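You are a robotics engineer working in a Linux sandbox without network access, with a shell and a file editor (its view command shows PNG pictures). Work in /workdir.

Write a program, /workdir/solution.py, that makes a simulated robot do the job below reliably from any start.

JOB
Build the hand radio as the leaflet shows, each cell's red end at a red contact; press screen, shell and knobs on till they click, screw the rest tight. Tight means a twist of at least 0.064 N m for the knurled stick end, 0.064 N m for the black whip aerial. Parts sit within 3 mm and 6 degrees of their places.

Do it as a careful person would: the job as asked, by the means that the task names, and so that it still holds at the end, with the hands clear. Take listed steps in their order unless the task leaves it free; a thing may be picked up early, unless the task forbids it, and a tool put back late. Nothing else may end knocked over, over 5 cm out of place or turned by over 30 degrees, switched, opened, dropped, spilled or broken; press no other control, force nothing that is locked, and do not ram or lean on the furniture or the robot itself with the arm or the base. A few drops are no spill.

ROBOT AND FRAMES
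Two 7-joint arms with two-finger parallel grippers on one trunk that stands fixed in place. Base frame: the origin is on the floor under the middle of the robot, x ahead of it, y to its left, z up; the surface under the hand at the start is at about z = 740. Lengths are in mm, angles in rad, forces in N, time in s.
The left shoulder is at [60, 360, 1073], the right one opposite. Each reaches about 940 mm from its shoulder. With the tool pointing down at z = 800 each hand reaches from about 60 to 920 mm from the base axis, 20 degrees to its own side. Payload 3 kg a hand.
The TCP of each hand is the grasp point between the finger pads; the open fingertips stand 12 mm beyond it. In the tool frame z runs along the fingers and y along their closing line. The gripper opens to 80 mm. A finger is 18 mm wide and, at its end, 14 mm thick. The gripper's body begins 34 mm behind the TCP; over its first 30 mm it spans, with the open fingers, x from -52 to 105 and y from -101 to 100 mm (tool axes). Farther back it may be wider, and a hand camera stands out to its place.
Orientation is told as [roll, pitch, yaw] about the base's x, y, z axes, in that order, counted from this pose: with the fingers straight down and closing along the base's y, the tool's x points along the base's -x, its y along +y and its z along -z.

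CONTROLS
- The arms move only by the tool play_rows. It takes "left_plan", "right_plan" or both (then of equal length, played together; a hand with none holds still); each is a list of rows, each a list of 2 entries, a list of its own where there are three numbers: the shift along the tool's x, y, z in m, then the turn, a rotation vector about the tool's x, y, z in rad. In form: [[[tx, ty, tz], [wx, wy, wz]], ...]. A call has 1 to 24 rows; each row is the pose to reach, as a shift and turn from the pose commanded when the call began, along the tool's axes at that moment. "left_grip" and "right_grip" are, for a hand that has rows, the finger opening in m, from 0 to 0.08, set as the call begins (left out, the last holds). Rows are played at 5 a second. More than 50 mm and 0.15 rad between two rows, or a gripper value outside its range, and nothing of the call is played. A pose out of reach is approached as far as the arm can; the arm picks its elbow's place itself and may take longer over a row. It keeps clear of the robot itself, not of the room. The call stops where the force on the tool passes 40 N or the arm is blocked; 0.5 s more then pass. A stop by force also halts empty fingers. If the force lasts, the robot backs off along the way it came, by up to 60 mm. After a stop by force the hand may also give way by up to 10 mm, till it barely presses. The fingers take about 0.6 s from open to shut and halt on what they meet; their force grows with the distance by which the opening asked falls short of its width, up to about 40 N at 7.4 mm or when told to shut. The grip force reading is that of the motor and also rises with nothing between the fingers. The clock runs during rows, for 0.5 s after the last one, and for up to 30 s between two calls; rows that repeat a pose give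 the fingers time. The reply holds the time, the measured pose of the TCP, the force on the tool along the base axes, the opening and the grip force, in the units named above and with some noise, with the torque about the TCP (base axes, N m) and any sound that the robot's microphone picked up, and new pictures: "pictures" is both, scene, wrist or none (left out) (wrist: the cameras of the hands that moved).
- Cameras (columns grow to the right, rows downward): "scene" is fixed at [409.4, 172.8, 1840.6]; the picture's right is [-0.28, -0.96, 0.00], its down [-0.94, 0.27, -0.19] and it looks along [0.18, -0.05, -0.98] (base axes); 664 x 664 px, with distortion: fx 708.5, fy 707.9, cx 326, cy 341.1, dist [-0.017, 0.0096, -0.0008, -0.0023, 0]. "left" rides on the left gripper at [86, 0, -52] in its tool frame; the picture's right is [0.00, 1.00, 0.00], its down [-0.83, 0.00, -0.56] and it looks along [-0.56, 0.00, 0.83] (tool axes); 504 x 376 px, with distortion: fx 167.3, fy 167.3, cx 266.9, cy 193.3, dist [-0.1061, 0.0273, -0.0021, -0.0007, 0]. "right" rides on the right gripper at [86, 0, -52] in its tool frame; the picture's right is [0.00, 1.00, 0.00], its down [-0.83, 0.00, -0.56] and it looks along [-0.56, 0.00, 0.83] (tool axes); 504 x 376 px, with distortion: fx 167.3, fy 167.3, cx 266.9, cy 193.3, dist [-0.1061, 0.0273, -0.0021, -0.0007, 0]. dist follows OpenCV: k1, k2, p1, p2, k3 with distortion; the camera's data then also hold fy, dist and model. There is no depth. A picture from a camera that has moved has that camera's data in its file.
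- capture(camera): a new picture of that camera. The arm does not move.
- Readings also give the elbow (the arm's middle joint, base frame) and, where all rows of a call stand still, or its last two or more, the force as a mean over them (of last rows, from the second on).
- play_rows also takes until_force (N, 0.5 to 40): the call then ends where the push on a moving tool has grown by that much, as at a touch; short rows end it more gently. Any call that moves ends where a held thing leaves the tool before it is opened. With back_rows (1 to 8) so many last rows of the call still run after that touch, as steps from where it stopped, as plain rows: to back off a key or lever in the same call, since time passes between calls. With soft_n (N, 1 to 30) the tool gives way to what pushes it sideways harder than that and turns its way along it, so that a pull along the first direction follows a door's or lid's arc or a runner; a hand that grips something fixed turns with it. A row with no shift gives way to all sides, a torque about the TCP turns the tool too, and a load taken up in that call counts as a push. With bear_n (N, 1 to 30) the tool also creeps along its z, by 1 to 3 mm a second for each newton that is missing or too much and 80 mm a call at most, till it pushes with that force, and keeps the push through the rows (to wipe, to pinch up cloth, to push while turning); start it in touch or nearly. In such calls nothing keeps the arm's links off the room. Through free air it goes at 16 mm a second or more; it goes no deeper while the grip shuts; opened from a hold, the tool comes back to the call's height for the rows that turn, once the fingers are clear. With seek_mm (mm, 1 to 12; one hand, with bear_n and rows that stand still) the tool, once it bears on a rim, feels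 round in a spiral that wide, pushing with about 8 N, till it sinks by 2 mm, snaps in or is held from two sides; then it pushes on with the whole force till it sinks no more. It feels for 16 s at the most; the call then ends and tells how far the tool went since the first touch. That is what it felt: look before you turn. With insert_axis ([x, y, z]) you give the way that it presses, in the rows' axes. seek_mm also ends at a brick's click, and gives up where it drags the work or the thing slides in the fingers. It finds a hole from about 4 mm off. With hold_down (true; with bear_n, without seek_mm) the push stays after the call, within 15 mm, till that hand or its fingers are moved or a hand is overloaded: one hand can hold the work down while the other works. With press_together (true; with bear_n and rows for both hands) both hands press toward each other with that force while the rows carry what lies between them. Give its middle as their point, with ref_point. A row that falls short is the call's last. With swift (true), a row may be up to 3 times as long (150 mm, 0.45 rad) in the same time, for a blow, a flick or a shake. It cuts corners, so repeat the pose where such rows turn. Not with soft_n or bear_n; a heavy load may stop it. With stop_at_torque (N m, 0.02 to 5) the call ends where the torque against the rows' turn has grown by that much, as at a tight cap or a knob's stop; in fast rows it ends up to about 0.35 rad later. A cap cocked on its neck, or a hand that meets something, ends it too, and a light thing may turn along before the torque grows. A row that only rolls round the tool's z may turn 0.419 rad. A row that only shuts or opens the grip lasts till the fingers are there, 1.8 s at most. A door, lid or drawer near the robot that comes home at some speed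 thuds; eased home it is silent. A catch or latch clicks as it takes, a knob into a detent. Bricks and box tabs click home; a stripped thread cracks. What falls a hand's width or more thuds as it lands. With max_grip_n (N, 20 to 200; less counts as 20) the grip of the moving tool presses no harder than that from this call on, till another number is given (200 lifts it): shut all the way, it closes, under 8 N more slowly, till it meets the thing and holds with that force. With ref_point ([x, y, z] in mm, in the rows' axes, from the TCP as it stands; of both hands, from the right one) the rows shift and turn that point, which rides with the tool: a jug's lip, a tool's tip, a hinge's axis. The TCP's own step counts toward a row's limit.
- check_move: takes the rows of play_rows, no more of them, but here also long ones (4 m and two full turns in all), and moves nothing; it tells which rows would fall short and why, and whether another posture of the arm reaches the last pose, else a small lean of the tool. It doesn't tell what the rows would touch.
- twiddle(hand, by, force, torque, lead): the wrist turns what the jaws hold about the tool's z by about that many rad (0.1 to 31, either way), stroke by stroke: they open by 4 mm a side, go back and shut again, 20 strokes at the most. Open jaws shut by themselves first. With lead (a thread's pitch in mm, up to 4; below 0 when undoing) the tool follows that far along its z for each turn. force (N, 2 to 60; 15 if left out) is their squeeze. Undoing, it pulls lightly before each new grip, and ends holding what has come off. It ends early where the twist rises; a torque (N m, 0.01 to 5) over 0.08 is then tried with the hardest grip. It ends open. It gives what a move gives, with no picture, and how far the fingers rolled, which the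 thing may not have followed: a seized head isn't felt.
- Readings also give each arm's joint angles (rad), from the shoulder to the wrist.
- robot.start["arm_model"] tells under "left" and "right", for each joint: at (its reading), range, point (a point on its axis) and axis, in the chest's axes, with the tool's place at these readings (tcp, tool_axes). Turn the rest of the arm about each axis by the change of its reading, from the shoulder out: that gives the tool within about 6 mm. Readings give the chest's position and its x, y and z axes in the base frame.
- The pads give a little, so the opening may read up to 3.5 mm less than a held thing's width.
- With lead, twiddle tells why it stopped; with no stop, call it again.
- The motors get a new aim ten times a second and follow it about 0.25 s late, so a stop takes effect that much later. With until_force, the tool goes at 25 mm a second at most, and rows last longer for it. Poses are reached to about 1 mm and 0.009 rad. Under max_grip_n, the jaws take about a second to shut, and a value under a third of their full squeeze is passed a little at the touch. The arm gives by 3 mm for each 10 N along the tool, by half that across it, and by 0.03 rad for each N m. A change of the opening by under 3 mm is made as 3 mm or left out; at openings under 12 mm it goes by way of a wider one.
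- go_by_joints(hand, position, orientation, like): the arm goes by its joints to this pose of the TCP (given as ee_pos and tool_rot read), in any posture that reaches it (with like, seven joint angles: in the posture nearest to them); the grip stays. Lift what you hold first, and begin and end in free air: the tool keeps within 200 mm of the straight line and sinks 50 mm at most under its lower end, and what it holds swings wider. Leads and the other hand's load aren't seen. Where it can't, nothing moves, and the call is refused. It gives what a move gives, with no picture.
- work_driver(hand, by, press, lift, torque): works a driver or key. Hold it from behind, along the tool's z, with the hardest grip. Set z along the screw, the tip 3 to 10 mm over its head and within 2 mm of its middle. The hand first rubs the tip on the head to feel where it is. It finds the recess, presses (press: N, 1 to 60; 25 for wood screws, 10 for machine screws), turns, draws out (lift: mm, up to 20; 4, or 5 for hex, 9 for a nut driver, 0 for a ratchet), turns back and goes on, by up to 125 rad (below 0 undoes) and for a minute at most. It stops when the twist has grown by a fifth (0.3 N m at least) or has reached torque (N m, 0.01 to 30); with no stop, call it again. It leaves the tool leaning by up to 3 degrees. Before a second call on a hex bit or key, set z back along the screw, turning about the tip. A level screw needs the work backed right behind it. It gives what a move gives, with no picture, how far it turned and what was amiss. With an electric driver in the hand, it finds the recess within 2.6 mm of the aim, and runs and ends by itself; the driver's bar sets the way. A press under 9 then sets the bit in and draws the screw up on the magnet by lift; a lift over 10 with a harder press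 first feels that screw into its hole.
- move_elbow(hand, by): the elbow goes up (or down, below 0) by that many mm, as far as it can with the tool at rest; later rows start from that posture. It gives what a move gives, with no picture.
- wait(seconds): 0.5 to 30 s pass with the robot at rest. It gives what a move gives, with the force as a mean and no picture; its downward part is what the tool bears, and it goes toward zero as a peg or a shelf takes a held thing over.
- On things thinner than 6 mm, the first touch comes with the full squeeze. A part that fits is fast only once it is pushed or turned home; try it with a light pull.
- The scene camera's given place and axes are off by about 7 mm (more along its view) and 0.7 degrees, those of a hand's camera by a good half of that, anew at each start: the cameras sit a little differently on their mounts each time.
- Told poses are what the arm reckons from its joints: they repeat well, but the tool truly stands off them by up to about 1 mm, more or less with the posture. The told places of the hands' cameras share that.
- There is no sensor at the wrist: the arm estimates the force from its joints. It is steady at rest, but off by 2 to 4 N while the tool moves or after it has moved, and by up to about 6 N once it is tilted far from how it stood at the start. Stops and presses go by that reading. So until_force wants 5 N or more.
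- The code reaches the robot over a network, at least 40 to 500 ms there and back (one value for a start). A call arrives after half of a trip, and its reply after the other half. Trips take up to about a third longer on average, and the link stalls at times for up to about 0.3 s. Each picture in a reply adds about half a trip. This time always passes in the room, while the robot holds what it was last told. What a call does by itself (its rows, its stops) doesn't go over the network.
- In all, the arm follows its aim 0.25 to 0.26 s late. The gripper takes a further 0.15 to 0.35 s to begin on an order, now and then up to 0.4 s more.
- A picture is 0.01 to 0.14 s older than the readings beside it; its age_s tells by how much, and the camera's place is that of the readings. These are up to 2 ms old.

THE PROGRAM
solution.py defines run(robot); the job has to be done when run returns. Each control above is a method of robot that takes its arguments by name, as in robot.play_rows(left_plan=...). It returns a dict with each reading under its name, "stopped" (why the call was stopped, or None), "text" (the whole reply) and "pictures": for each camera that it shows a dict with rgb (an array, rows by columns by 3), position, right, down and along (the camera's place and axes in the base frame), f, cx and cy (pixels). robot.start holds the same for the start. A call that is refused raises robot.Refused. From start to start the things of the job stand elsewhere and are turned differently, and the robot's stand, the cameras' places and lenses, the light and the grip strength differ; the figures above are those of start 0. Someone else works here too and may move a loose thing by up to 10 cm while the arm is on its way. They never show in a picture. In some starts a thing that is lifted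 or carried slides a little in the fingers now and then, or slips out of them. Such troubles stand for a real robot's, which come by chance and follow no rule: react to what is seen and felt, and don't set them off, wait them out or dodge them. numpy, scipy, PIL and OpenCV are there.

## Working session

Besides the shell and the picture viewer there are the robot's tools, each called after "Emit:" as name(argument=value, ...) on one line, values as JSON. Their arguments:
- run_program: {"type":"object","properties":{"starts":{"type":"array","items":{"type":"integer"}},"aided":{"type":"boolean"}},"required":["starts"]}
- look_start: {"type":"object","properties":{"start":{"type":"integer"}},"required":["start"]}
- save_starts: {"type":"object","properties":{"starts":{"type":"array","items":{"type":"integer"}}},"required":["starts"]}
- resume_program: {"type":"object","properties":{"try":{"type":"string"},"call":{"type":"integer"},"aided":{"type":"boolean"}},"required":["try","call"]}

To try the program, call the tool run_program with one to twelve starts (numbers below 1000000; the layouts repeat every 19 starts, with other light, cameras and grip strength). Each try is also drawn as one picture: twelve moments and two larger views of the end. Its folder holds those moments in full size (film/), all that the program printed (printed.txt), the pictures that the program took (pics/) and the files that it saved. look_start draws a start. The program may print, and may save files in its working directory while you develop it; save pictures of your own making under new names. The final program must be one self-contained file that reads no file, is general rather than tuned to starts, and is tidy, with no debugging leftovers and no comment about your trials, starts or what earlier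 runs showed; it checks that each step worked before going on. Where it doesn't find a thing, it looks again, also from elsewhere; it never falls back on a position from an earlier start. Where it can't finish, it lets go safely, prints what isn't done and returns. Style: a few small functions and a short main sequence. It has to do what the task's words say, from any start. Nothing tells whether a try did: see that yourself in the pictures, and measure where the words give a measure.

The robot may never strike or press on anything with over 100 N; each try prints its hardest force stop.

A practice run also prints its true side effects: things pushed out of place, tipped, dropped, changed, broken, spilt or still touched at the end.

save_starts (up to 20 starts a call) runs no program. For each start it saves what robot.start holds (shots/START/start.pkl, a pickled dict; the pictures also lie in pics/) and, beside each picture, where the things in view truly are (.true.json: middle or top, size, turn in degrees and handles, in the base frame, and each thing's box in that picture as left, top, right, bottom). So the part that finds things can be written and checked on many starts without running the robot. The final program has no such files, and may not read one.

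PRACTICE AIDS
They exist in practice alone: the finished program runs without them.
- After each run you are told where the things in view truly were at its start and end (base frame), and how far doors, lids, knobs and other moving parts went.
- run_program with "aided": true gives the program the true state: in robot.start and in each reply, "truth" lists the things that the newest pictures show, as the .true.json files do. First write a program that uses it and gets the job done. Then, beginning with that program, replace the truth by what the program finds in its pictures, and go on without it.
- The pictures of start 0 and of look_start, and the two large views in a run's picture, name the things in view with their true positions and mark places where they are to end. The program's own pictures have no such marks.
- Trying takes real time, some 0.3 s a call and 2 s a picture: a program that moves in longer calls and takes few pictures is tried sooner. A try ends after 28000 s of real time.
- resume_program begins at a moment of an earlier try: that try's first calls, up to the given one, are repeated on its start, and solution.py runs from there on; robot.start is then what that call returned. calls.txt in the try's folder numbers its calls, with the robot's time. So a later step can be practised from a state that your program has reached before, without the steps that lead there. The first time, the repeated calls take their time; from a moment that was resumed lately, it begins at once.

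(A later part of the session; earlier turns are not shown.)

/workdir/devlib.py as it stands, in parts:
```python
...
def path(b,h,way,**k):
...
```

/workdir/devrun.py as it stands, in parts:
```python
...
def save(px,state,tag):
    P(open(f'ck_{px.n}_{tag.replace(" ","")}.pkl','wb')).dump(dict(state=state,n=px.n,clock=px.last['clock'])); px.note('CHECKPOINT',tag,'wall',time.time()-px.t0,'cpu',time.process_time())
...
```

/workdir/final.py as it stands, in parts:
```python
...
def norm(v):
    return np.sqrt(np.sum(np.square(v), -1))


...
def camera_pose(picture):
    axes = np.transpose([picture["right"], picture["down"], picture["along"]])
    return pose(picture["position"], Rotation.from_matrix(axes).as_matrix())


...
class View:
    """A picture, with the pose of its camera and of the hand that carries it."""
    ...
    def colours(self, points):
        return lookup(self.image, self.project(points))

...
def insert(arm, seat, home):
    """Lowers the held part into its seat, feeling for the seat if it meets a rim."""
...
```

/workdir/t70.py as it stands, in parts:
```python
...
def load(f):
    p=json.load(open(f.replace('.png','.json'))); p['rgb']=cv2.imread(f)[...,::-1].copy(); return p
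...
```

View /workdir/v/b.png

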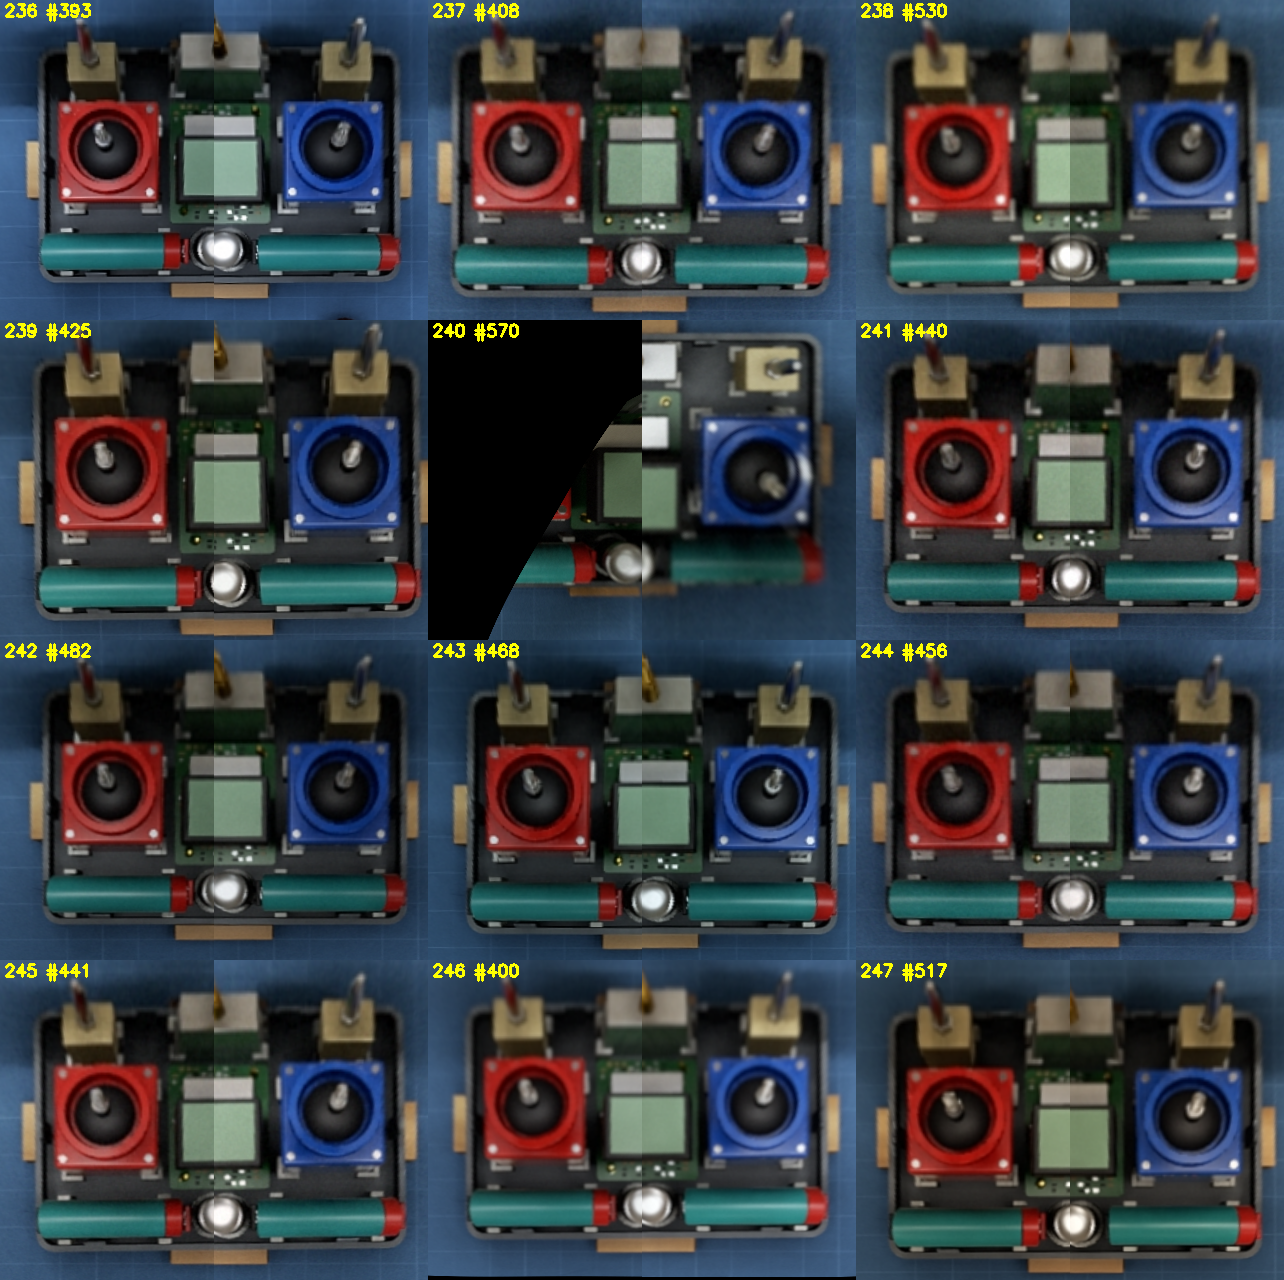

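View /workdir/v/a.png

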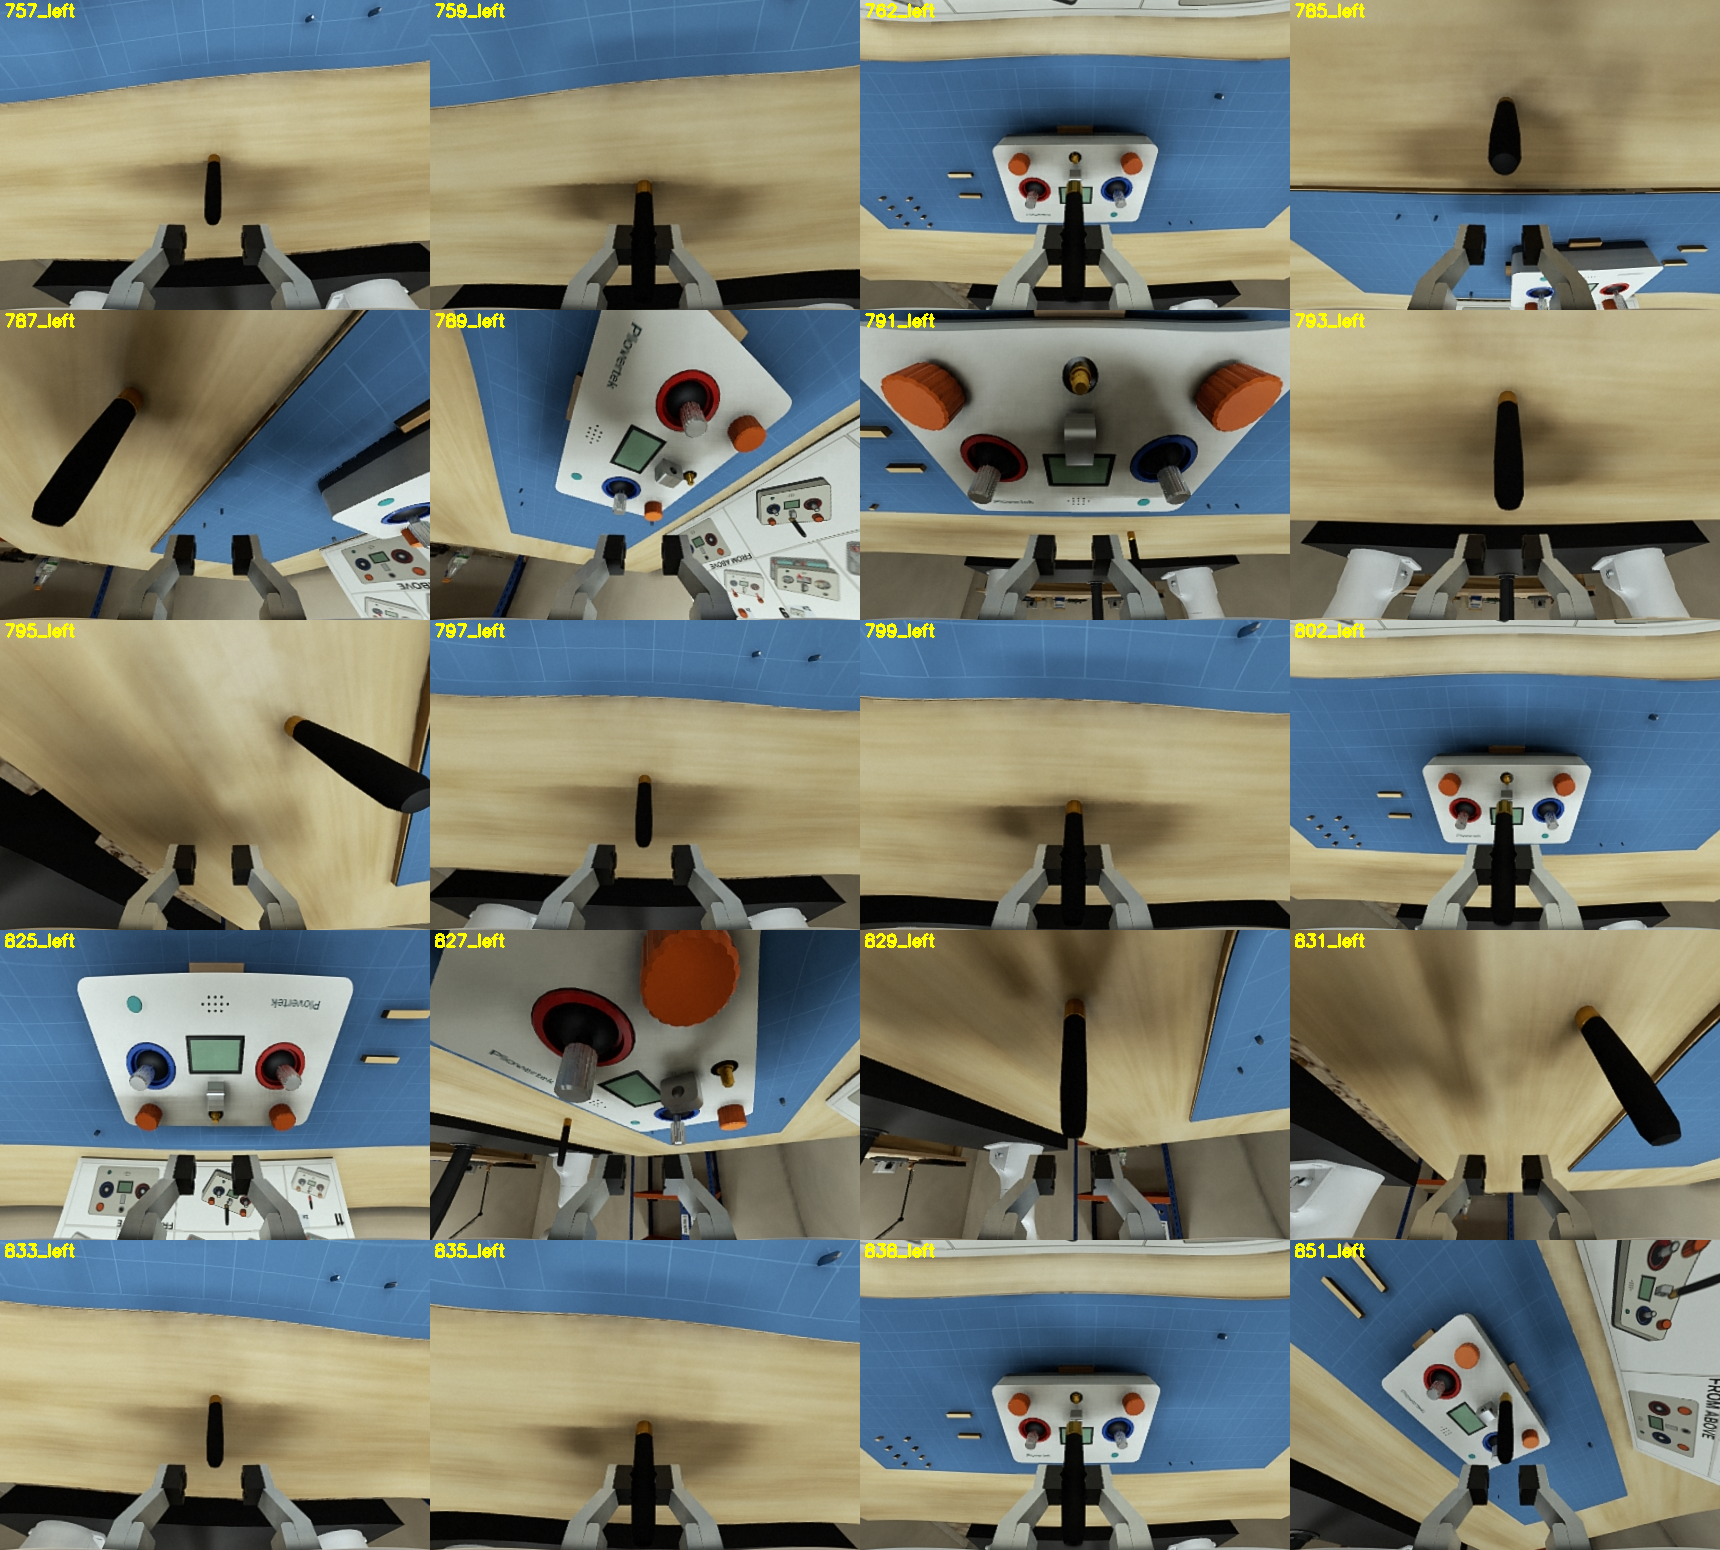

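Emit:
run_program(starts=[248,249,250,251,252,253,254,255,256,257,272,273])

```text
start 248: the program ran to its end; ended at 2210 s after 892 calls; force stops 0; side effects: none; picture: runs/030_start248/film.png
truly, at the start (base frame, mm): round cell middle [525.0, 70.0, 749.0], turned -6.0 degrees; red stick gimbal middle [859.0, 224.0, 769.0], turned -156.0 degrees; trim pot middle [519.0, -146.0, 761.0], turned 79.0 degrees; round cell middle [639.0, 205.0, 758.0], turned -90.0 degrees; blue stick gimbal middle [675.0, 277.0, 773.0], turned 167.0 degrees; trim pot middle [509.0, 190.0, 761.0], turned 91.0 degrees; small speaker middle [639.0, 19.0, 758.0], turned -180.0 degrees; main circuit board middle [681.0, 65.0, 761.0], turned -90.0 degrees; sender module middle [854.0, 161.0, 766.0], turned -17.0 degrees; radio screen middle [726.0, 347.0, 752.0], turned 2.0 degrees; upper radio shell middle [705.0, -345.0, 769.0], turned -90.0 degrees; orange trim knob middle [541.0, -144.0, 750.0], turned -92.0 degrees; orange trim knob middle [495.0, -297.0, 747.0], turned -135.0 degrees; knurled stick end middle [538.0, -251.0, 746.0], turned -113.0 degrees; knurled stick end middle [537.0, -351.0, 746.0], turned -153.0 degrees; black whip aerial middle [805.0, -260.0, 790.0], turned -90.0 degrees
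truly, at the end (base frame, mm): red stick gimbal middle [700.0, -50.0, 778.0], turned 180.0 degrees; blue stick gimbal middle [700.0, -150.0, 778.0], turned 180.0 degrees; sender module middle [745.0, -100.0, 774.0], turned -89.0 degrees; radio screen middle [691.0, -100.0, 772.0], turned 90.0 degrees; upper radio shell middle [700.0, -100.0, 781.0], turned -90.0 degrees; orange trim knob middle [743.0, -43.0, 793.0], turned -115.0 degrees; orange trim knob middle [742.0, -158.0, 793.0], turned -134.0 degrees; knurled stick end middle [700.0, -50.0, 802.0], turned -145.0 degrees; knurled stick end middle [700.0, -150.0, 802.0], turned 82.0 degrees; black whip aerial middle [745.0, -100.0, 828.0], turned -89.0 degrees
Trying again: the knob has slid in the fingers.
Trying again: the knob has slid in the fingers.
Trying again: the stick end slipped out of the fingers.
Trying again: the stick end has slid in the fingers.
Trying again: the stick end has slid in the fingers.
The radio is built.

start 249: the program ran to its end; ended at 1871 s after 636 calls; force stops 0; side effects: none; picture: runs/030_start249/film.png
truly, at the start (base frame, mm): round cell middle [460.0, 391.0, 749.0], turned -130.0 degrees; red stick gimbal middle [665.0, 315.0, 773.0], turned -90.0 degrees; trim pot middle [434.0, 109.0, 761.0], turned 80.0 degrees; round cell middle [589.0, 305.0, 758.0], turned -90.0 degrees; blue stick gimbal middle [670.0, 380.0, 773.0], turned 94.0 degrees; trim pot middle [540.0, -23.0, 770.0], turned 43.0 degrees; small speaker middle [647.0, 118.0, 758.0], turned -110.0 degrees; main circuit board middle [631.0, 165.0, 761.0], turned -90.0 degrees; sender module middle [858.0, 291.0, 760.0], turned 149.0 degrees; radio screen middle [823.0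, 333.0, 760.0], turned -167.0 degrees; upper radio shell middle [655.0, -245.0, 769.0], turned -90.0 degrees; orange trim knob middle [465.0, -125.0, 747.0], turned -140.0 degrees; orange trim knob middle [490.0, -392.0, 747.0], turned 56.0 degrees; knurled stick end middle [481.0, -85.0, 746.0], turned 84.0 degrees; knurled stick end middle [495.0, -271.0, 746.0], turned -86.0 degrees; black whip aerial middle [755.0, -160.0, 790.0], turned -90.0 degrees
truly, at the end (base frame, mm): red stick gimbal middle [651.0, 50.0, 778.0], turned -89.0 degrees; blue stick gimbal middle [650.0, -50.0, 778.0], turned 91.0 degrees; sender module middle [695.0, 0.0, 774.0], turned 91.0 degrees; radio screen middle [642.0, 0.0, 772.0], turned 90.0 degrees; upper radio shell middle [650.0, 0.0, 781.0], turned -90.0 degrees; orange trim knob middle [693.0, 57.0, 793.0], turned -152.0 degrees; orange trim knob middle [692.0, -58.0, 793.0], turned 71.0 degrees; knurled stick end middle [651.0, 50.0, 802.0], turned 27.0 degrees; knurled stick end middle [650.0, -50.0, 802.0], turned -133.0 degrees; black whip aerial middle [695.0, 0.0, 828.0], turned -97.0 degrees
Trying again: the red gimbal is not where it was.
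The radio is built.

start 250: the program ran to its end; ended at 2304 s after 776 calls; force stops 0; side effects: none; picture: runs/030_start250/film.png
truly, at the start (base frame, mm): round cell middle [501.0, 228.0, 756.0], turned -21.0 degrees; red stick gimbal middle [641.0, 281.0, 773.0], turned 55.0 degrees; trim pot middle [464.0, -89.0, 761.0], turned -160.0 degrees; round cell middle [589.0, 205.0, 758.0], turned -90.0 degrees; blue stick gimbal middle [665.0, 140.0, 773.0], turned -90.0 degrees; trim pot middle [493.0, 153.0, 761.0], turned -82.0 degrees; small speaker middle [739.0, -147.0, 758.0], turned -107.0 degrees; main circuit board middle [631.0, 65.0, 761.0], turned -90.0 degrees; sender module middle [743.0, 282.0, 769.0], turned -109.0 degrees; radio screen middle [740.0, 140.0, 761.0], turned -90.0 degrees; upper radio shell middle [655.0, -345.0, 769.0], turned -90.0 degrees; orange trim knob middle [476.0, -245.0, 747.0], turned -63.0 degrees; orange trim knob middle [529.0, -198.0, 756.0], turned 18.0 degrees; knurled stick end middle [527.0, -154.0, 755.0], turned 173.0 degrees; knurled stick end middle [522.0, -233.0, 755.0], turned 156.0 degrees; black whip aerial middle [755.0, -260.0, 790.0], turned -90.0 degrees
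truly, at the end (base frame, mm): red stick gimbal middle [650.0, -50.0, 778.0], turned 91.0 degrees; blue stick gimbal middle [651.0, -150.0, 778.0], turned 1.0 degrees; radio screen middle [642.0, -101.0, 772.0], turned -90.0 degrees; upper radio shell middle [651.0, -100.0, 781.0], turned -90.0 degrees; orange trim knob middle [693.0, -158.0, 793.0], turned -70.0 degrees; orange trim knob middle [693.0, -43.0, 793.0], turned 21.0 degrees; knurled stick end middle [650.0, -50.0, 802.0], turned 149.0 degrees; knurled stick end middle [651.0, -150.0, 802.0], turned 141.0 degrees; black whip aerial middle [696.0, -100.0, 828.0], turned -92.0 degrees
Trying again: the screen is not where it was.
Trying again: the upper shell slipped out of the fingers.
Trying again: the stick end slipped out of the fingers.
The radio is built.

start 251: the program ran to its end; ended at 1668 s after 608 calls; force stops 0; side effects: none; picture: runs/030_start251/film.png
truly, at the start (base frame, mm): round cell middle [534.0, 282.0, 754.0], turned 3.0 degrees; red stick gimbal middle [837.0, 305.0, 773.0], turned -159.0 degrees; trim pot middle [599.0, 115.0, 770.0], turned -178.0 degrees; round cell middle [639.0, 355.0, 758.0], turned -90.0 degrees; blue stick gimbal middle [739.0, 449.0, 771.0], turned -55.0 degrees; trim pot middle [527.0, 219.0, 751.0], turned 35.0 degrees; small speaker middle [791.0, 160.0, 758.0], turned 114.0 degrees; main circuit board middle [681.0, 215.0, 761.0], turned -90.0 degrees; sender module middle [898.0, 324.0, 760.0], turned 61.0 degrees; radio screen middle [675.0, 435.0, 761.0], turned -101.0 degrees; upper radio shell middle [705.0, -195.0, 769.0], turned -90.0 degrees; orange trim knob middle [406.0, -67.0, 747.0], turned -125.0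 degrees; orange trim knob middle [538.0, -74.0, 747.0], turned 54.0 degrees; knurled stick end middle [587.0, -85.0, 755.0], turned 170.0 degrees; knurled stick end middle [582.0, -141.0, 755.0], turned 118.0 degrees; black whip aerial middle [805.0, -110.0, 790.0], turned -90.0 degrees
truly, at the end (base frame, mm): red stick gimbal middle [700.0, 100.0, 778.0], turned -89.0 degrees; blue stick gimbal middle [700.0, 0.0, 778.0], turned -89.0 degrees; sender module middle [745.0, 50.0, 774.0], turned -89.0 degrees; radio screen middle [692.0, 50.0, 772.0], turned -90.0 degrees; upper radio shell middle [700.0, 50.0, 781.0], turned -90.0 degrees; orange trim knob middle [743.0, -9.0, 793.0], turned -114.0 degrees; orange trim knob middle [743.0, 107.0, 793.0], turned 45.0 degrees; knurled stick end middle [700.0, 100.0, 802.0], turned -112.0 degrees; knurled stick end middle [700.0, 0.0, 802.0], turned -55.0 degrees; black whip aerial middle [745.0, 50.0, 828.0], turned -97.0 degrees
The radio is built.

start 252: the program ran to its end; ended at 2081 s after 677 calls; force stops 0; side effects: none; picture: runs/030_start252/film.png
truly, at the start (base frame, mm): round cell middle [357.0, 76.0, 749.0], turned -3.0 degrees; red stick gimbal middle [807.0, 326.0, 770.0], turned 50.0 degrees; trim pot middle [466.0, -53.0, 761.0], turned 129.0 degrees; round cell middle [589.0, 255.0, 758.0], turned -90.0 degrees; blue stick gimbal middle [849.0, 217.0, 764.0], turned 110.0 degrees; trim pot middle [477.0, 65.0, 749.0], turned -118.0 degrees; small speaker middle [737.0, 134.0, 758.0], turned -44.0 degrees; main circuit board middle [631.0, 115.0, 761.0], turned -90.0 degrees; sender module middle [780.0, 209.0, 769.0], turned 146.0 degrees; radio screen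 middle [590.0, 374.0, 757.0], turned -75.0 degrees; upper radio shell middle [655.0, -295.0, 769.0], turned -90.0 degrees; orange trim knob middle [519.0, -70.0, 756.0], turned 134.0 degrees; orange trim knob middle [409.0, -275.0, 747.0], turned -33.0 degrees; knurled stick end middle [462.0, -241.0, 746.0], turned -58.0 degrees; knurled stick end middle [491.0, -404.0, 746.0], turned 74.0 degrees; black whip aerial middle [755.0, -210.0, 790.0], turned -90.0 degrees
truly, at the end (base frame, mm): red stick gimbal middle [649.0, 0.0, 778.0], turned -179.0 degrees; blue stick gimbal middle [650.0, -100.0, 778.0], turned 1.0 degrees; sender module middle [695.0, -49.0, 774.0], turned 92.0 degrees; radio screen middle [641.0, -50.0, 772.0], turned -90.0 degrees; upper radio shell middle [650.0, -50.0, 781.0], turned -89.0 degrees; orange trim knob middle [692.0, 8.0, 793.0], turned 138.0 degrees; orange trim knob middle [692.0, -108.0, 793.0], turned -36.0 degrees; knurled stick end middle [649.0, 0.0, 802.0], turned -111.0 degrees; knurled stick end middle [650.0, -100.0, 802.0], turned -88.0 degrees; black whip aerial middle [695.0, -49.0, 828.0], turned -72.0 degrees
Trying again: the upper shell is not under the hand.
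The radio is built.

start 253: the program ran to its end; ended at 2207 s after 754 calls; force stops 0; side effects: none; picture: runs/030_start253/film.png
truly, at the start (base frame, mm): round cell middle [535.0, 214.0, 754.0], turned -166.0 degrees; red stick gimbal middle [753.0, 319.0, 773.0], turned -122.0 degrees; trim pot middle [538.0, 297.0, 761.0], turned 109.0 degrees; round cell middle [639.0, 255.0, 758.0], turned -90.0 degrees; blue stick gimbal middle [907.0, 297.0, 764.0], turned -45.0 degrees; trim pot middle [561.0, -27.0, 770.0], turned -99.0 degrees; small speaker middle [800.0, 11.0, 758.0], turned -136.0 degrees; main circuit board middle [681.0, 115.0, 761.0], turned -90.0 degrees; sender module middle [645.0, 332.0, 769.0], turned -155.0 degrees; radio screen middle [863.0, 210.0, 752.0], turned -61.0 degrees; upper radio shell middle [705.0, -295.0, 769.0], turned -90.0 degrees; orange trim knob middle [596.0, -421.0, 756.0], turned 140.0 degrees; orange trim knob middle [536.0, -201.0, 747.0], turned -98.0 degrees; knurled stick end middle [566.0, -322.0, 755.0], turned -166.0 degrees; knurled stick end middle [546.0, -353.0, 746.0], turned -158.0 degrees; black whip aerial middle [805.0, -210.0, 790.0], turned -90.0 degrees
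truly, at the end (base frame, mm): red stick gimbal middle [700.0, 0.0, 778.0], turned -90.0 degrees; blue stick gimbal middle [700.0, -100.0, 778.0], turned -89.0 degrees; radio screen middle [692.0, -50.0, 772.0], turned 90.0 degrees; upper radio shell middle [700.0, -50.0, 781.0], turned -90.0 degrees; orange trim knob middle [742.0, -108.0, 793.0], turned 137.0 degrees; orange trim knob middle [743.0, 8.0, 793.0], turned -88.0 degrees; knurled stick end middle [700.0, 0.0, 802.0], turned -142.0 degrees; knurled stick end middle [700.0, -100.0, 802.0], turned -90.0 degrees; black whip aerial middle [745.0, -50.0, 828.0], turned -103.0 degrees
Trying again: the cell slipped out of the fingers.
Trying again: the pot has slid in the fingers.
Trying again: the stick end slipped out of the fingers.
The radio is built.

start 254: the program ran to its end; ended at 2003 s after 730 calls; force stops 0; side effects: none; picture: runs/030_start254/film.png
truly, at the start (base frame, mm): round cell middle [481.0, 355.0, 749.0], turned -64.0 degrees; red stick gimbal middle [779.0, 438.0, 773.0], turned 83.0 degrees; trim pot middle [567.0, 412.0, 770.0], turned 16.0 degrees; round cell middle [589.0, 355.0, 758.0], turned -90.0 degrees; blue stick gimbal middle [665.0, 290.0, 773.0], turned -90.0 degrees; trim pot middle [479.0, 131.0, 751.0], turned -147.0 degrees; small speaker middle [639.0, 168.0, 758.0], turned -42.0 degrees; main circuit board middle [631.0, 215.0, 761.0], turned -90.0 degrees; sender module middle [641.0, 452.0, 760.0], turned -3.0 degrees; radio screen middle [838.0, 324.0, 752.0], turned 10.0 degrees; upper radio shell middle [655.0, -195.0, 769.0], turned -90.0 degrees; orange trim knob middle [491.0, -145.0, 747.0], turned 138.0 degrees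; orange trim knob middle [545.0, -77.0, 756.0], turned -136.0 degrees; knurled stick end middle [489.0, -208.0, 746.0], turned -81.0 degrees; knurled stick end middle [491.0, -251.0, 746.0], turned -147.0 degrees; black whip aerial middle [755.0, -110.0, 790.0], turned -90.0 degrees
truly, at the end (base frame, mm): red stick gimbal middle [649.0, 100.0, 778.0], turned 91.0 degrees; blue stick gimbal middle [651.0, 0.0, 778.0], turned -89.0 degrees; radio screen middle [641.0, 50.0, 772.0], turned 91.0 degrees; upper radio shell middle [650.0, 50.0, 781.0], turned -89.0 degrees; orange trim knob middle [693.0, -7.0, 793.0], turned 135.0 degrees; orange trim knob middle [691.0, 108.0, 793.0], turned -145.0 degrees; knurled stick end middle [649.0, 100.0, 802.0], turned -143.0 degrees; knurled stick end middle [651.0, 0.0, 802.0], turned -160.0 degrees; black whip aerial middle [695.0, 51.0, 828.0], turned -89.0 degrees
Trying again: the blue gimbal slipped out of the fingers.
Trying again: the knob is not under the hand.
The radio is built.

start 255: the program ran to its end; ended at 1649 s after 581 calls; force stops 0; side effects: none; picture: runs/030_start255/film.png
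truly, at the start (base frame, mm): round cell middle [439.0, 114.0, 749.0], turned -37.0 degrees; red stick gimbal middle [628.0, 465.0, 764.0], turned -3.0 degrees; trim pot middle [496.0, 160.0, 761.0], turned -88.0 degrees; round cell middle [589.0, 305.0, 758.0], turned -90.0 degrees; blue stick gimbal middle [665.0, 240.0, 773.0], turned -90.0 degrees; trim pot middle [535.0, 73.0, 770.0], turned 118.0 degrees; small speaker middle [735.0, 24.0, 758.0], turned 162.0 degrees; main circuit board middle [631.0, 165.0, 761.0], turned -90.0 degrees; sender module middle [850.0, 347.0, 760.0], turned -15.0 degrees; radio screen middle [710.0, 376.0, 761.0], turned 163.0 degrees; upper radio shell middle [655.0, -245.0, 769.0], turned -90.0 degrees; orange trim knob middle [529.0, -21.0, 756.0], turned -156.0 degrees; orange trim knob middle [570.0, -371.0, 756.0], turned -146.0 degrees; knurled stick end middle [477.0, -107.0, 746.0], turned 70.0 degrees; knurled stick end middle [407.0, -200.0, 746.0], turned -66.0 degrees; black whip aerial middle [755.0, -160.0, 790.0], turned -90.0 degrees
truly, at the end (base frame, mm): red stick gimbal middle [649.0, 50.0, 778.0], turned 1.0 degrees; blue stick gimbal middle [650.0, -50.0, 778.0], turned -89.0 degrees; main circuit board middle [650.0, 0.0, 763.0], turned -90.0 degrees; sender module middle [695.0, 0.0, 774.0], turned -89.0 degrees; radio screen middle [640.0, 0.0, 772.0], turned 90.0 degrees; upper radio shell middle [650.0, 0.0, 781.0], turned -90.0 degrees; orange trim knob middle [692.0, 58.0, 793.0], turned -146.0 degrees; orange trim knob middle [692.0, -58.0, 793.0], turned -158.0 degrees; knurled stick end middle [649.0, 50.0, 802.0], turned 154.0 degrees; knurled stick end middle [650.0, -50.0, 802.0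], turned -136.0 degrees; black whip aerial middle [695.0, 0.0, 828.0], turned -79.0 degrees
Trying again: the cell is not where it was.
The radio is built.

start 256: the program ran to its end; ended at 1545 s after 547 calls; force stops 0; side effects: none; picture: runs/030_start256/film.png
truly, at the start (base frame, mm): round cell middle [608.0, 340.0, 758.0], turned 69.0 degrees; red stick gimbal middle [888.0, 286.0, 764.0], turned 115.0 degrees; trim pot middle [504.0, 148.0, 761.0], turned 115.0 degrees; round cell middle [639.0, 255.0, 758.0], turned -90.0 degrees; blue stick gimbal middle [715.0, 190.0, 773.0], turned -90.0 degrees; trim pot middle [606.0, -28.0, 770.0], turned 23.0 degrees; small speaker middle [787.0, 38.0, 758.0], turned 44.0 degrees; main circuit board middle [681.0, 115.0, 761.0], turned -90.0 degrees; sender module middle [837.0, 359.0, 765.0], turned 63.0 degrees; radio screen middle [661.0, 331.0, 761.0], turned -72.0 degrees; upper radio shell middle [705.0, -295.0, 769.0], turned -90.0 degrees; orange trim knob middle [614.0, -428.0, 756.0], turned -170.0 degrees; orange trim knob middle [547.0, -378.0, 747.0], turned -180.0 degrees; knurled stick end middle [480.0, -162.0, 746.0], turned -150.0 degrees; knurled stick end middle [455.0, -215.0, 746.0], turned -159.0 degrees; black whip aerial middle [805.0, -210.0, 790.0], turned -90.0 degrees
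truly, at the end (base frame, mm): red stick gimbal middle [700.0, 0.0, 778.0], turned -179.0 degrees; blue stick gimbal middle [700.0, -100.0, 778.0], turned -89.0 degrees; sender module middle [745.0, -49.0, 774.0], turned -88.0 degrees; radio screen middle [691.0, -50.0, 772.0], turned -90.0 degrees; upper radio shell middle [700.0, -50.0, 781.0], turned -89.0 degrees; orange trim knob middle [743.0, -107.0, 793.0], turned -168.0 degrees; orange trim knob middle [742.0, 9.0, 793.0], turned 173.0 degrees; knurled stick end middle [700.0, 0.0, 802.0], turned 158.0 degrees; knurled stick end middle [700.0, -100.0, 802.0], turned -51.0 degrees; black whip aerial middle [745.0, -49.0, 828.0], turned -86.0 degrees
The radio is built.

start 257: the program ran to its end; ended at 1574 s after 562 calls; force stops 0; side effects: none; picture: runs/030_start257/film.png
truly, at the start (base frame, mm): round cell middle [544.0, 305.0, 758.0], turned -90.0 degrees; red stick gimbal middle [606.0, 403.0, 770.0], turned 20.0 degrees; trim pot middle [484.0, 228.0, 749.0], turned 53.0 degrees; round cell middle [589.0, 305.0, 758.0], turned -90.0 degrees; blue stick gimbal middle [739.0, 378.0, 773.0], turned -84.0 degrees; trim pot middle [532.0, 368.0, 770.0], turned -165.0 degrees; small speaker middle [754.0, 144.0, 758.0], turned 99.0 degrees; main circuit board middle [631.0, 165.0, 761.0], turned -90.0 degrees; sender module middle [805.0, 381.0, 765.0], turned -168.0 degrees; radio screen middle [832.0, 245.0, 752.0], turned 167.0 degrees; upper radio shell middle [655.0, -245.0, 769.0], turned -90.0 degrees; orange trim knob middle [468.0, -158.0, 747.0], turned 163.0 degrees; orange trim knob middle [488.0, -371.0, 747.0], turned -111.0 degrees; knurled stick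 end middle [477.0, -22.0, 746.0], turned -38.0 degrees; knurled stick end middle [537.0, -129.0, 755.0], turned 57.0 degrees; black whip aerial middle [755.0, -160.0, 790.0], turned -90.0 degrees
truly, at the end (base frame, mm): red stick gimbal middle [650.0, 50.0, 778.0], turned 1.0 degrees; blue stick gimbal middle [650.0, -50.0, 778.0], turned -89.0 degrees; sender module middle [695.0, -1.0, 774.0], turned -89.0 degrees; radio screen middle [641.0, -1.0, 772.0], turned 90.0 degrees; upper radio shell middle [650.0, 0.0, 781.0], turned -90.0 degrees; orange trim knob middle [692.0, 57.0, 793.0], turned 166.0 degrees; orange trim knob middle [692.0, -58.0, 793.0], turned -99.0 degrees; knurled stick end middle [650.0, 50.0, 802.0], turned -158.0 degrees; knurled stick end middle [650.0, -50.0, 802.0], turned 129.0 degrees; black whip aerial middle [695.0, -1.0, 828.0], turned -81.0 degrees
The radio is built.

start 272: the program ran to its end; ended at 1807 s after 656 calls; force stops 0; side effects: none; picture: runs/030_start272/film.png
truly, at the start (base frame, mm): round cell middle [535.0, 214.0, 754.0], turned -166.0 degrees; red stick gimbal middle [753.0, 319.0, 773.0], turned -122.0 degrees; trim pot middle [538.0, 297.0, 761.0], turned 109.0 degrees; round cell middle [639.0, 255.0, 758.0], turned -90.0 degrees; blue stick gimbal middle [907.0, 297.0, 764.0], turned -45.0 degrees; trim pot middle [561.0, -27.0, 770.0], turned -99.0 degrees; small speaker middle [800.0, 11.0, 758.0], turned -136.0 degrees; main circuit board middle [681.0, 115.0, 761.0], turned -90.0 degrees; sender module middle [645.0, 332.0, 769.0], turned -155.0 degrees; radio screen middle [863.0, 210.0, 752.0], turned -61.0 degrees; upper radio shell middle [705.0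, -295.0, 769.0], turned -90.0 degrees; orange trim knob middle [596.0, -421.0, 756.0], turned 140.0 degrees; orange trim knob middle [536.0, -201.0, 747.0], turned -98.0 degrees; knurled stick end middle [566.0, -322.0, 755.0], turned -166.0 degrees; knurled stick end middle [546.0, -353.0, 746.0], turned -158.0 degrees; black whip aerial middle [805.0, -210.0, 790.0], turned -90.0 degrees
truly, at the end (base frame, mm): red stick gimbal middle [700.0, -1.0, 778.0], turned -90.0 degrees; blue stick gimbal middle [700.0, -100.0, 778.0], turned -89.0 degrees; sender module middle [746.0, -51.0, 774.0], turned -89.0 degrees; radio screen middle [692.0, -51.0, 772.0], turned -90.0 degrees; upper radio shell middle [701.0, -50.0, 781.0], turned -90.0 degrees; orange trim knob middle [743.0, -108.0, 793.0], turned 148.0 degrees; orange trim knob middle [743.0, 7.0, 793.0], turned -102.0 degrees; knurled stick end middle [700.0, -1.0, 802.0], turned -130.0 degrees; knurled stick end middle [700.0, -100.0, 802.0], turned -165.0 degrees; black whip aerial middle [746.0, -51.0, 828.0], turned -94.0 degrees
Trying again: the speaker is not where it was.
The radio is built.

start 273: the program ran to its end; ended at 1678 s after 595 calls; force stops 0; side effects: none; picture: runs/030_start273/film.png
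truly, at the start (base frame, mm): round cell middle [481.0, 355.0, 749.0], turned -64.0 degrees; red stick gimbal middle [779.0, 438.0, 773.0], turned 83.0 degrees; trim pot middle [567.0, 412.0, 770.0], turned 16.0 degrees; round cell middle [589.0, 355.0, 758.0], turned -90.0 degrees; blue stick gimbal middle [665.0, 290.0, 773.0], turned -90.0 degrees; trim pot middle [479.0, 131.0, 751.0], turned -147.0 degrees; small speaker middle [639.0, 168.0, 758.0], turned -42.0 degrees; main circuit board middle [631.0, 215.0, 761.0], turned -90.0 degrees; sender module middle [642.0, 452.0, 760.0], turned -3.0 degrees; radio screen middle [838.0, 324.0, 752.0], turned 10.0 degrees; upper radio shell middle [655.0, -195.0, 769.0], turned -90.0 degrees; orange trim knob middle [491.0, -145.0, 747.0], turned 138.0 degrees; orange trim knob middle [545.0, -77.0, 756.0], turned -136.0 degrees; knurled stick end middle [489.0, -208.0, 746.0], turned -81.0 degrees; knurled stick end middle [491.0, -251.0, 746.0], turned -147.0 degrees; black whip aerial middle [755.0, -110.0, 790.0], turned -90.0 degrees
truly, at the end (base frame, mm): red stick gimbal middle [649.0, 99.0, 778.0], turned 92.0 degrees; blue stick gimbal middle [650.0, -1.0, 778.0], turned -89.0 degrees; radio screen middle [641.0, 49.0, 772.0], turned 91.0 degrees; upper radio shell middle [650.0, 49.0, 781.0], turned -89.0 degrees; orange trim knob middle [693.0, -8.0, 793.0], turned 127.0 degrees; orange trim knob middle [691.0, 108.0, 793.0], turned -143.0 degrees; knurled stick end middle [649.0, 99.0, 802.0], turned -141.0 degrees; knurled stick end middle [650.0, -1.0, 802.0], turned -137.0 degrees; black whip aerial middle [695.0, 50.0, 828.0], turned -96.0 degrees
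The radio is built.
```

```bash
cd /workdir; for d in runs/029_* runs/030_*; do cmp -s solution.py $d/solution.py || echo "differs $d"; done; cmp solution.py final.py && echo same; grep -nE "note\(|DEV|checkpoint|state\(|open\(|pickle|truth" solution.py; wc -l solution.py; cat runs/029_*/printed.txt runs/030_*/printed.txt | sed -E 's/the [a-z ]+ (has slid|slipped|is not|did not)/X \1/' | sort | uniq -c; echo; for k in "slipped out" "has slid" "slipped out\|has slid"; do echo -n "$k: "; grep -l "$k" runs/029_*/printed.txt runs/030_*/printed.txt | wc -l; done
cat > t82.py <<'E'
"""the last pair of review views before the shell goes on: the one with most red + blue + teal in view"""
import sys, glob, json, cv2, numpy as np
sys.path.insert(0,'/workdir')
import final as S
def num(f): return int(f.split('/')[-1].split('_')[0])
def meta(f): return json.load(open(f.replace('.png','.json')))
tiles=[]
for d in sys.argv[1:]:
    F=sorted(glob.glob(f'/workdir/runs/{d}/pics/*.png'),key=num); st=int(d.split('start')[1])
    truth=json.load(open(glob.glob(f'/workdir/shots/{st%19}/**/*scene*.true.json',recursive=True)[0]))
    things=truth if isinstance(truth,list) else truth.get('things',truth)
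    m=[t for t in things if 'aerial' in str(t)][0]['centre']; tray=np.array([m[0]-105,m[1]+160,749.]); cand=[]
    for i,f in enumerate(F[:-1]):
        if i<60 or any('scene' in g.split('/')[-1] for g in F[i:i+2]): continue
        a,c=(np.array(meta(g)['position']) for g in F[i:i+2])
        if np.linalg.norm(a-tray-[0,32,145])<75 and np.linalg.norm(c-tray-[0,-32,145])<75:
            halves=[]
            for g,side in ((F[i],1),(F[i+1],-1)):
                p=meta(g); p['rgb']=cv2.imread(g)[...,::-1].copy(); v=S.View(p,S.camera_pose(p)); v.image=p['rgb'].astype(np.float32)
                x,y=np.meshgrid(np.arange(72,-72,-.45),np.arange(96,0,-.45) if side>0 else np.arange(0,-96,-.45),indexing='ij')
                halves.append(v.colours(tray+np.stack([x,y,0*x+20],-1)))
            im=np.hstack(halves).clip(0,255); r,g_,b=im.transpose(2,0,1)
            teal=((g_>1.6*r+10)&(g_>.85*b))[225:295].mean(); blue=((b>2*r+15)&(b>1.7*g_))[90:220,270:400].mean(); red=(r>2*g_+20)[90:220,40:170].mean()
            if teal>.15 and blue>.15 and red>.15: cand.append((num(f),im))
    print(st,[c[0] for c in cand])
    if cand:
        n,im=cand[-1]; im=im.astype(np.uint8)[...,::-1].copy(); cv2.putText(im,f'{st} #{n}',(4,16),0,.55,(0,255,255),2); tiles.append(im)
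tiles+=[np.zeros_like(tiles[0])]*(-len(tiles)%3)
cv2.imwrite('/workdir/v/a.png',np.vstack([np.hstack(tiles[k:k+3]) for k in range(0,len(tiles),3)]))
E
python t82.py $(ls runs | grep ^030_) 029_start240
python - <<'E'
from PIL import Image, ImageDraw
import glob
ds=sorted(glob.glob('/workdir/runs/030_start*')); S=Image.new('RGB',(1920,1600))
for k,d in enumerate(ds):
    im=Image.open(sorted(glob.glob(d+'/film/*.png'))[-1]).convert('RGB'); ImageDraw.Draw(im).text((5,5),d[-3:],fill=(255,255,0)); S.paste(im,(k%3*640,k//3*400))
S.save('/workdir/v/b.png')
E
```

```text
same
1925 solution.py
     24 The radio is built.
      2 Trying again: X did not go in.
     17 Trying again: X has slid in the fingers.
      2 Trying again: X is not under the hand.
      6 Trying again: X is not where it was.
      8 Trying again: X slipped out of the fingers.

slipped out: 6
has slid: 7
slipped out\|has slid: 9
248 []
249 [486]
250 [479, 570]
251 [440]
252 [421, 494]
253 []
254 []
255 [415]
256 [401]
257 [405]
272 [486]
273 [412]
240 []
```

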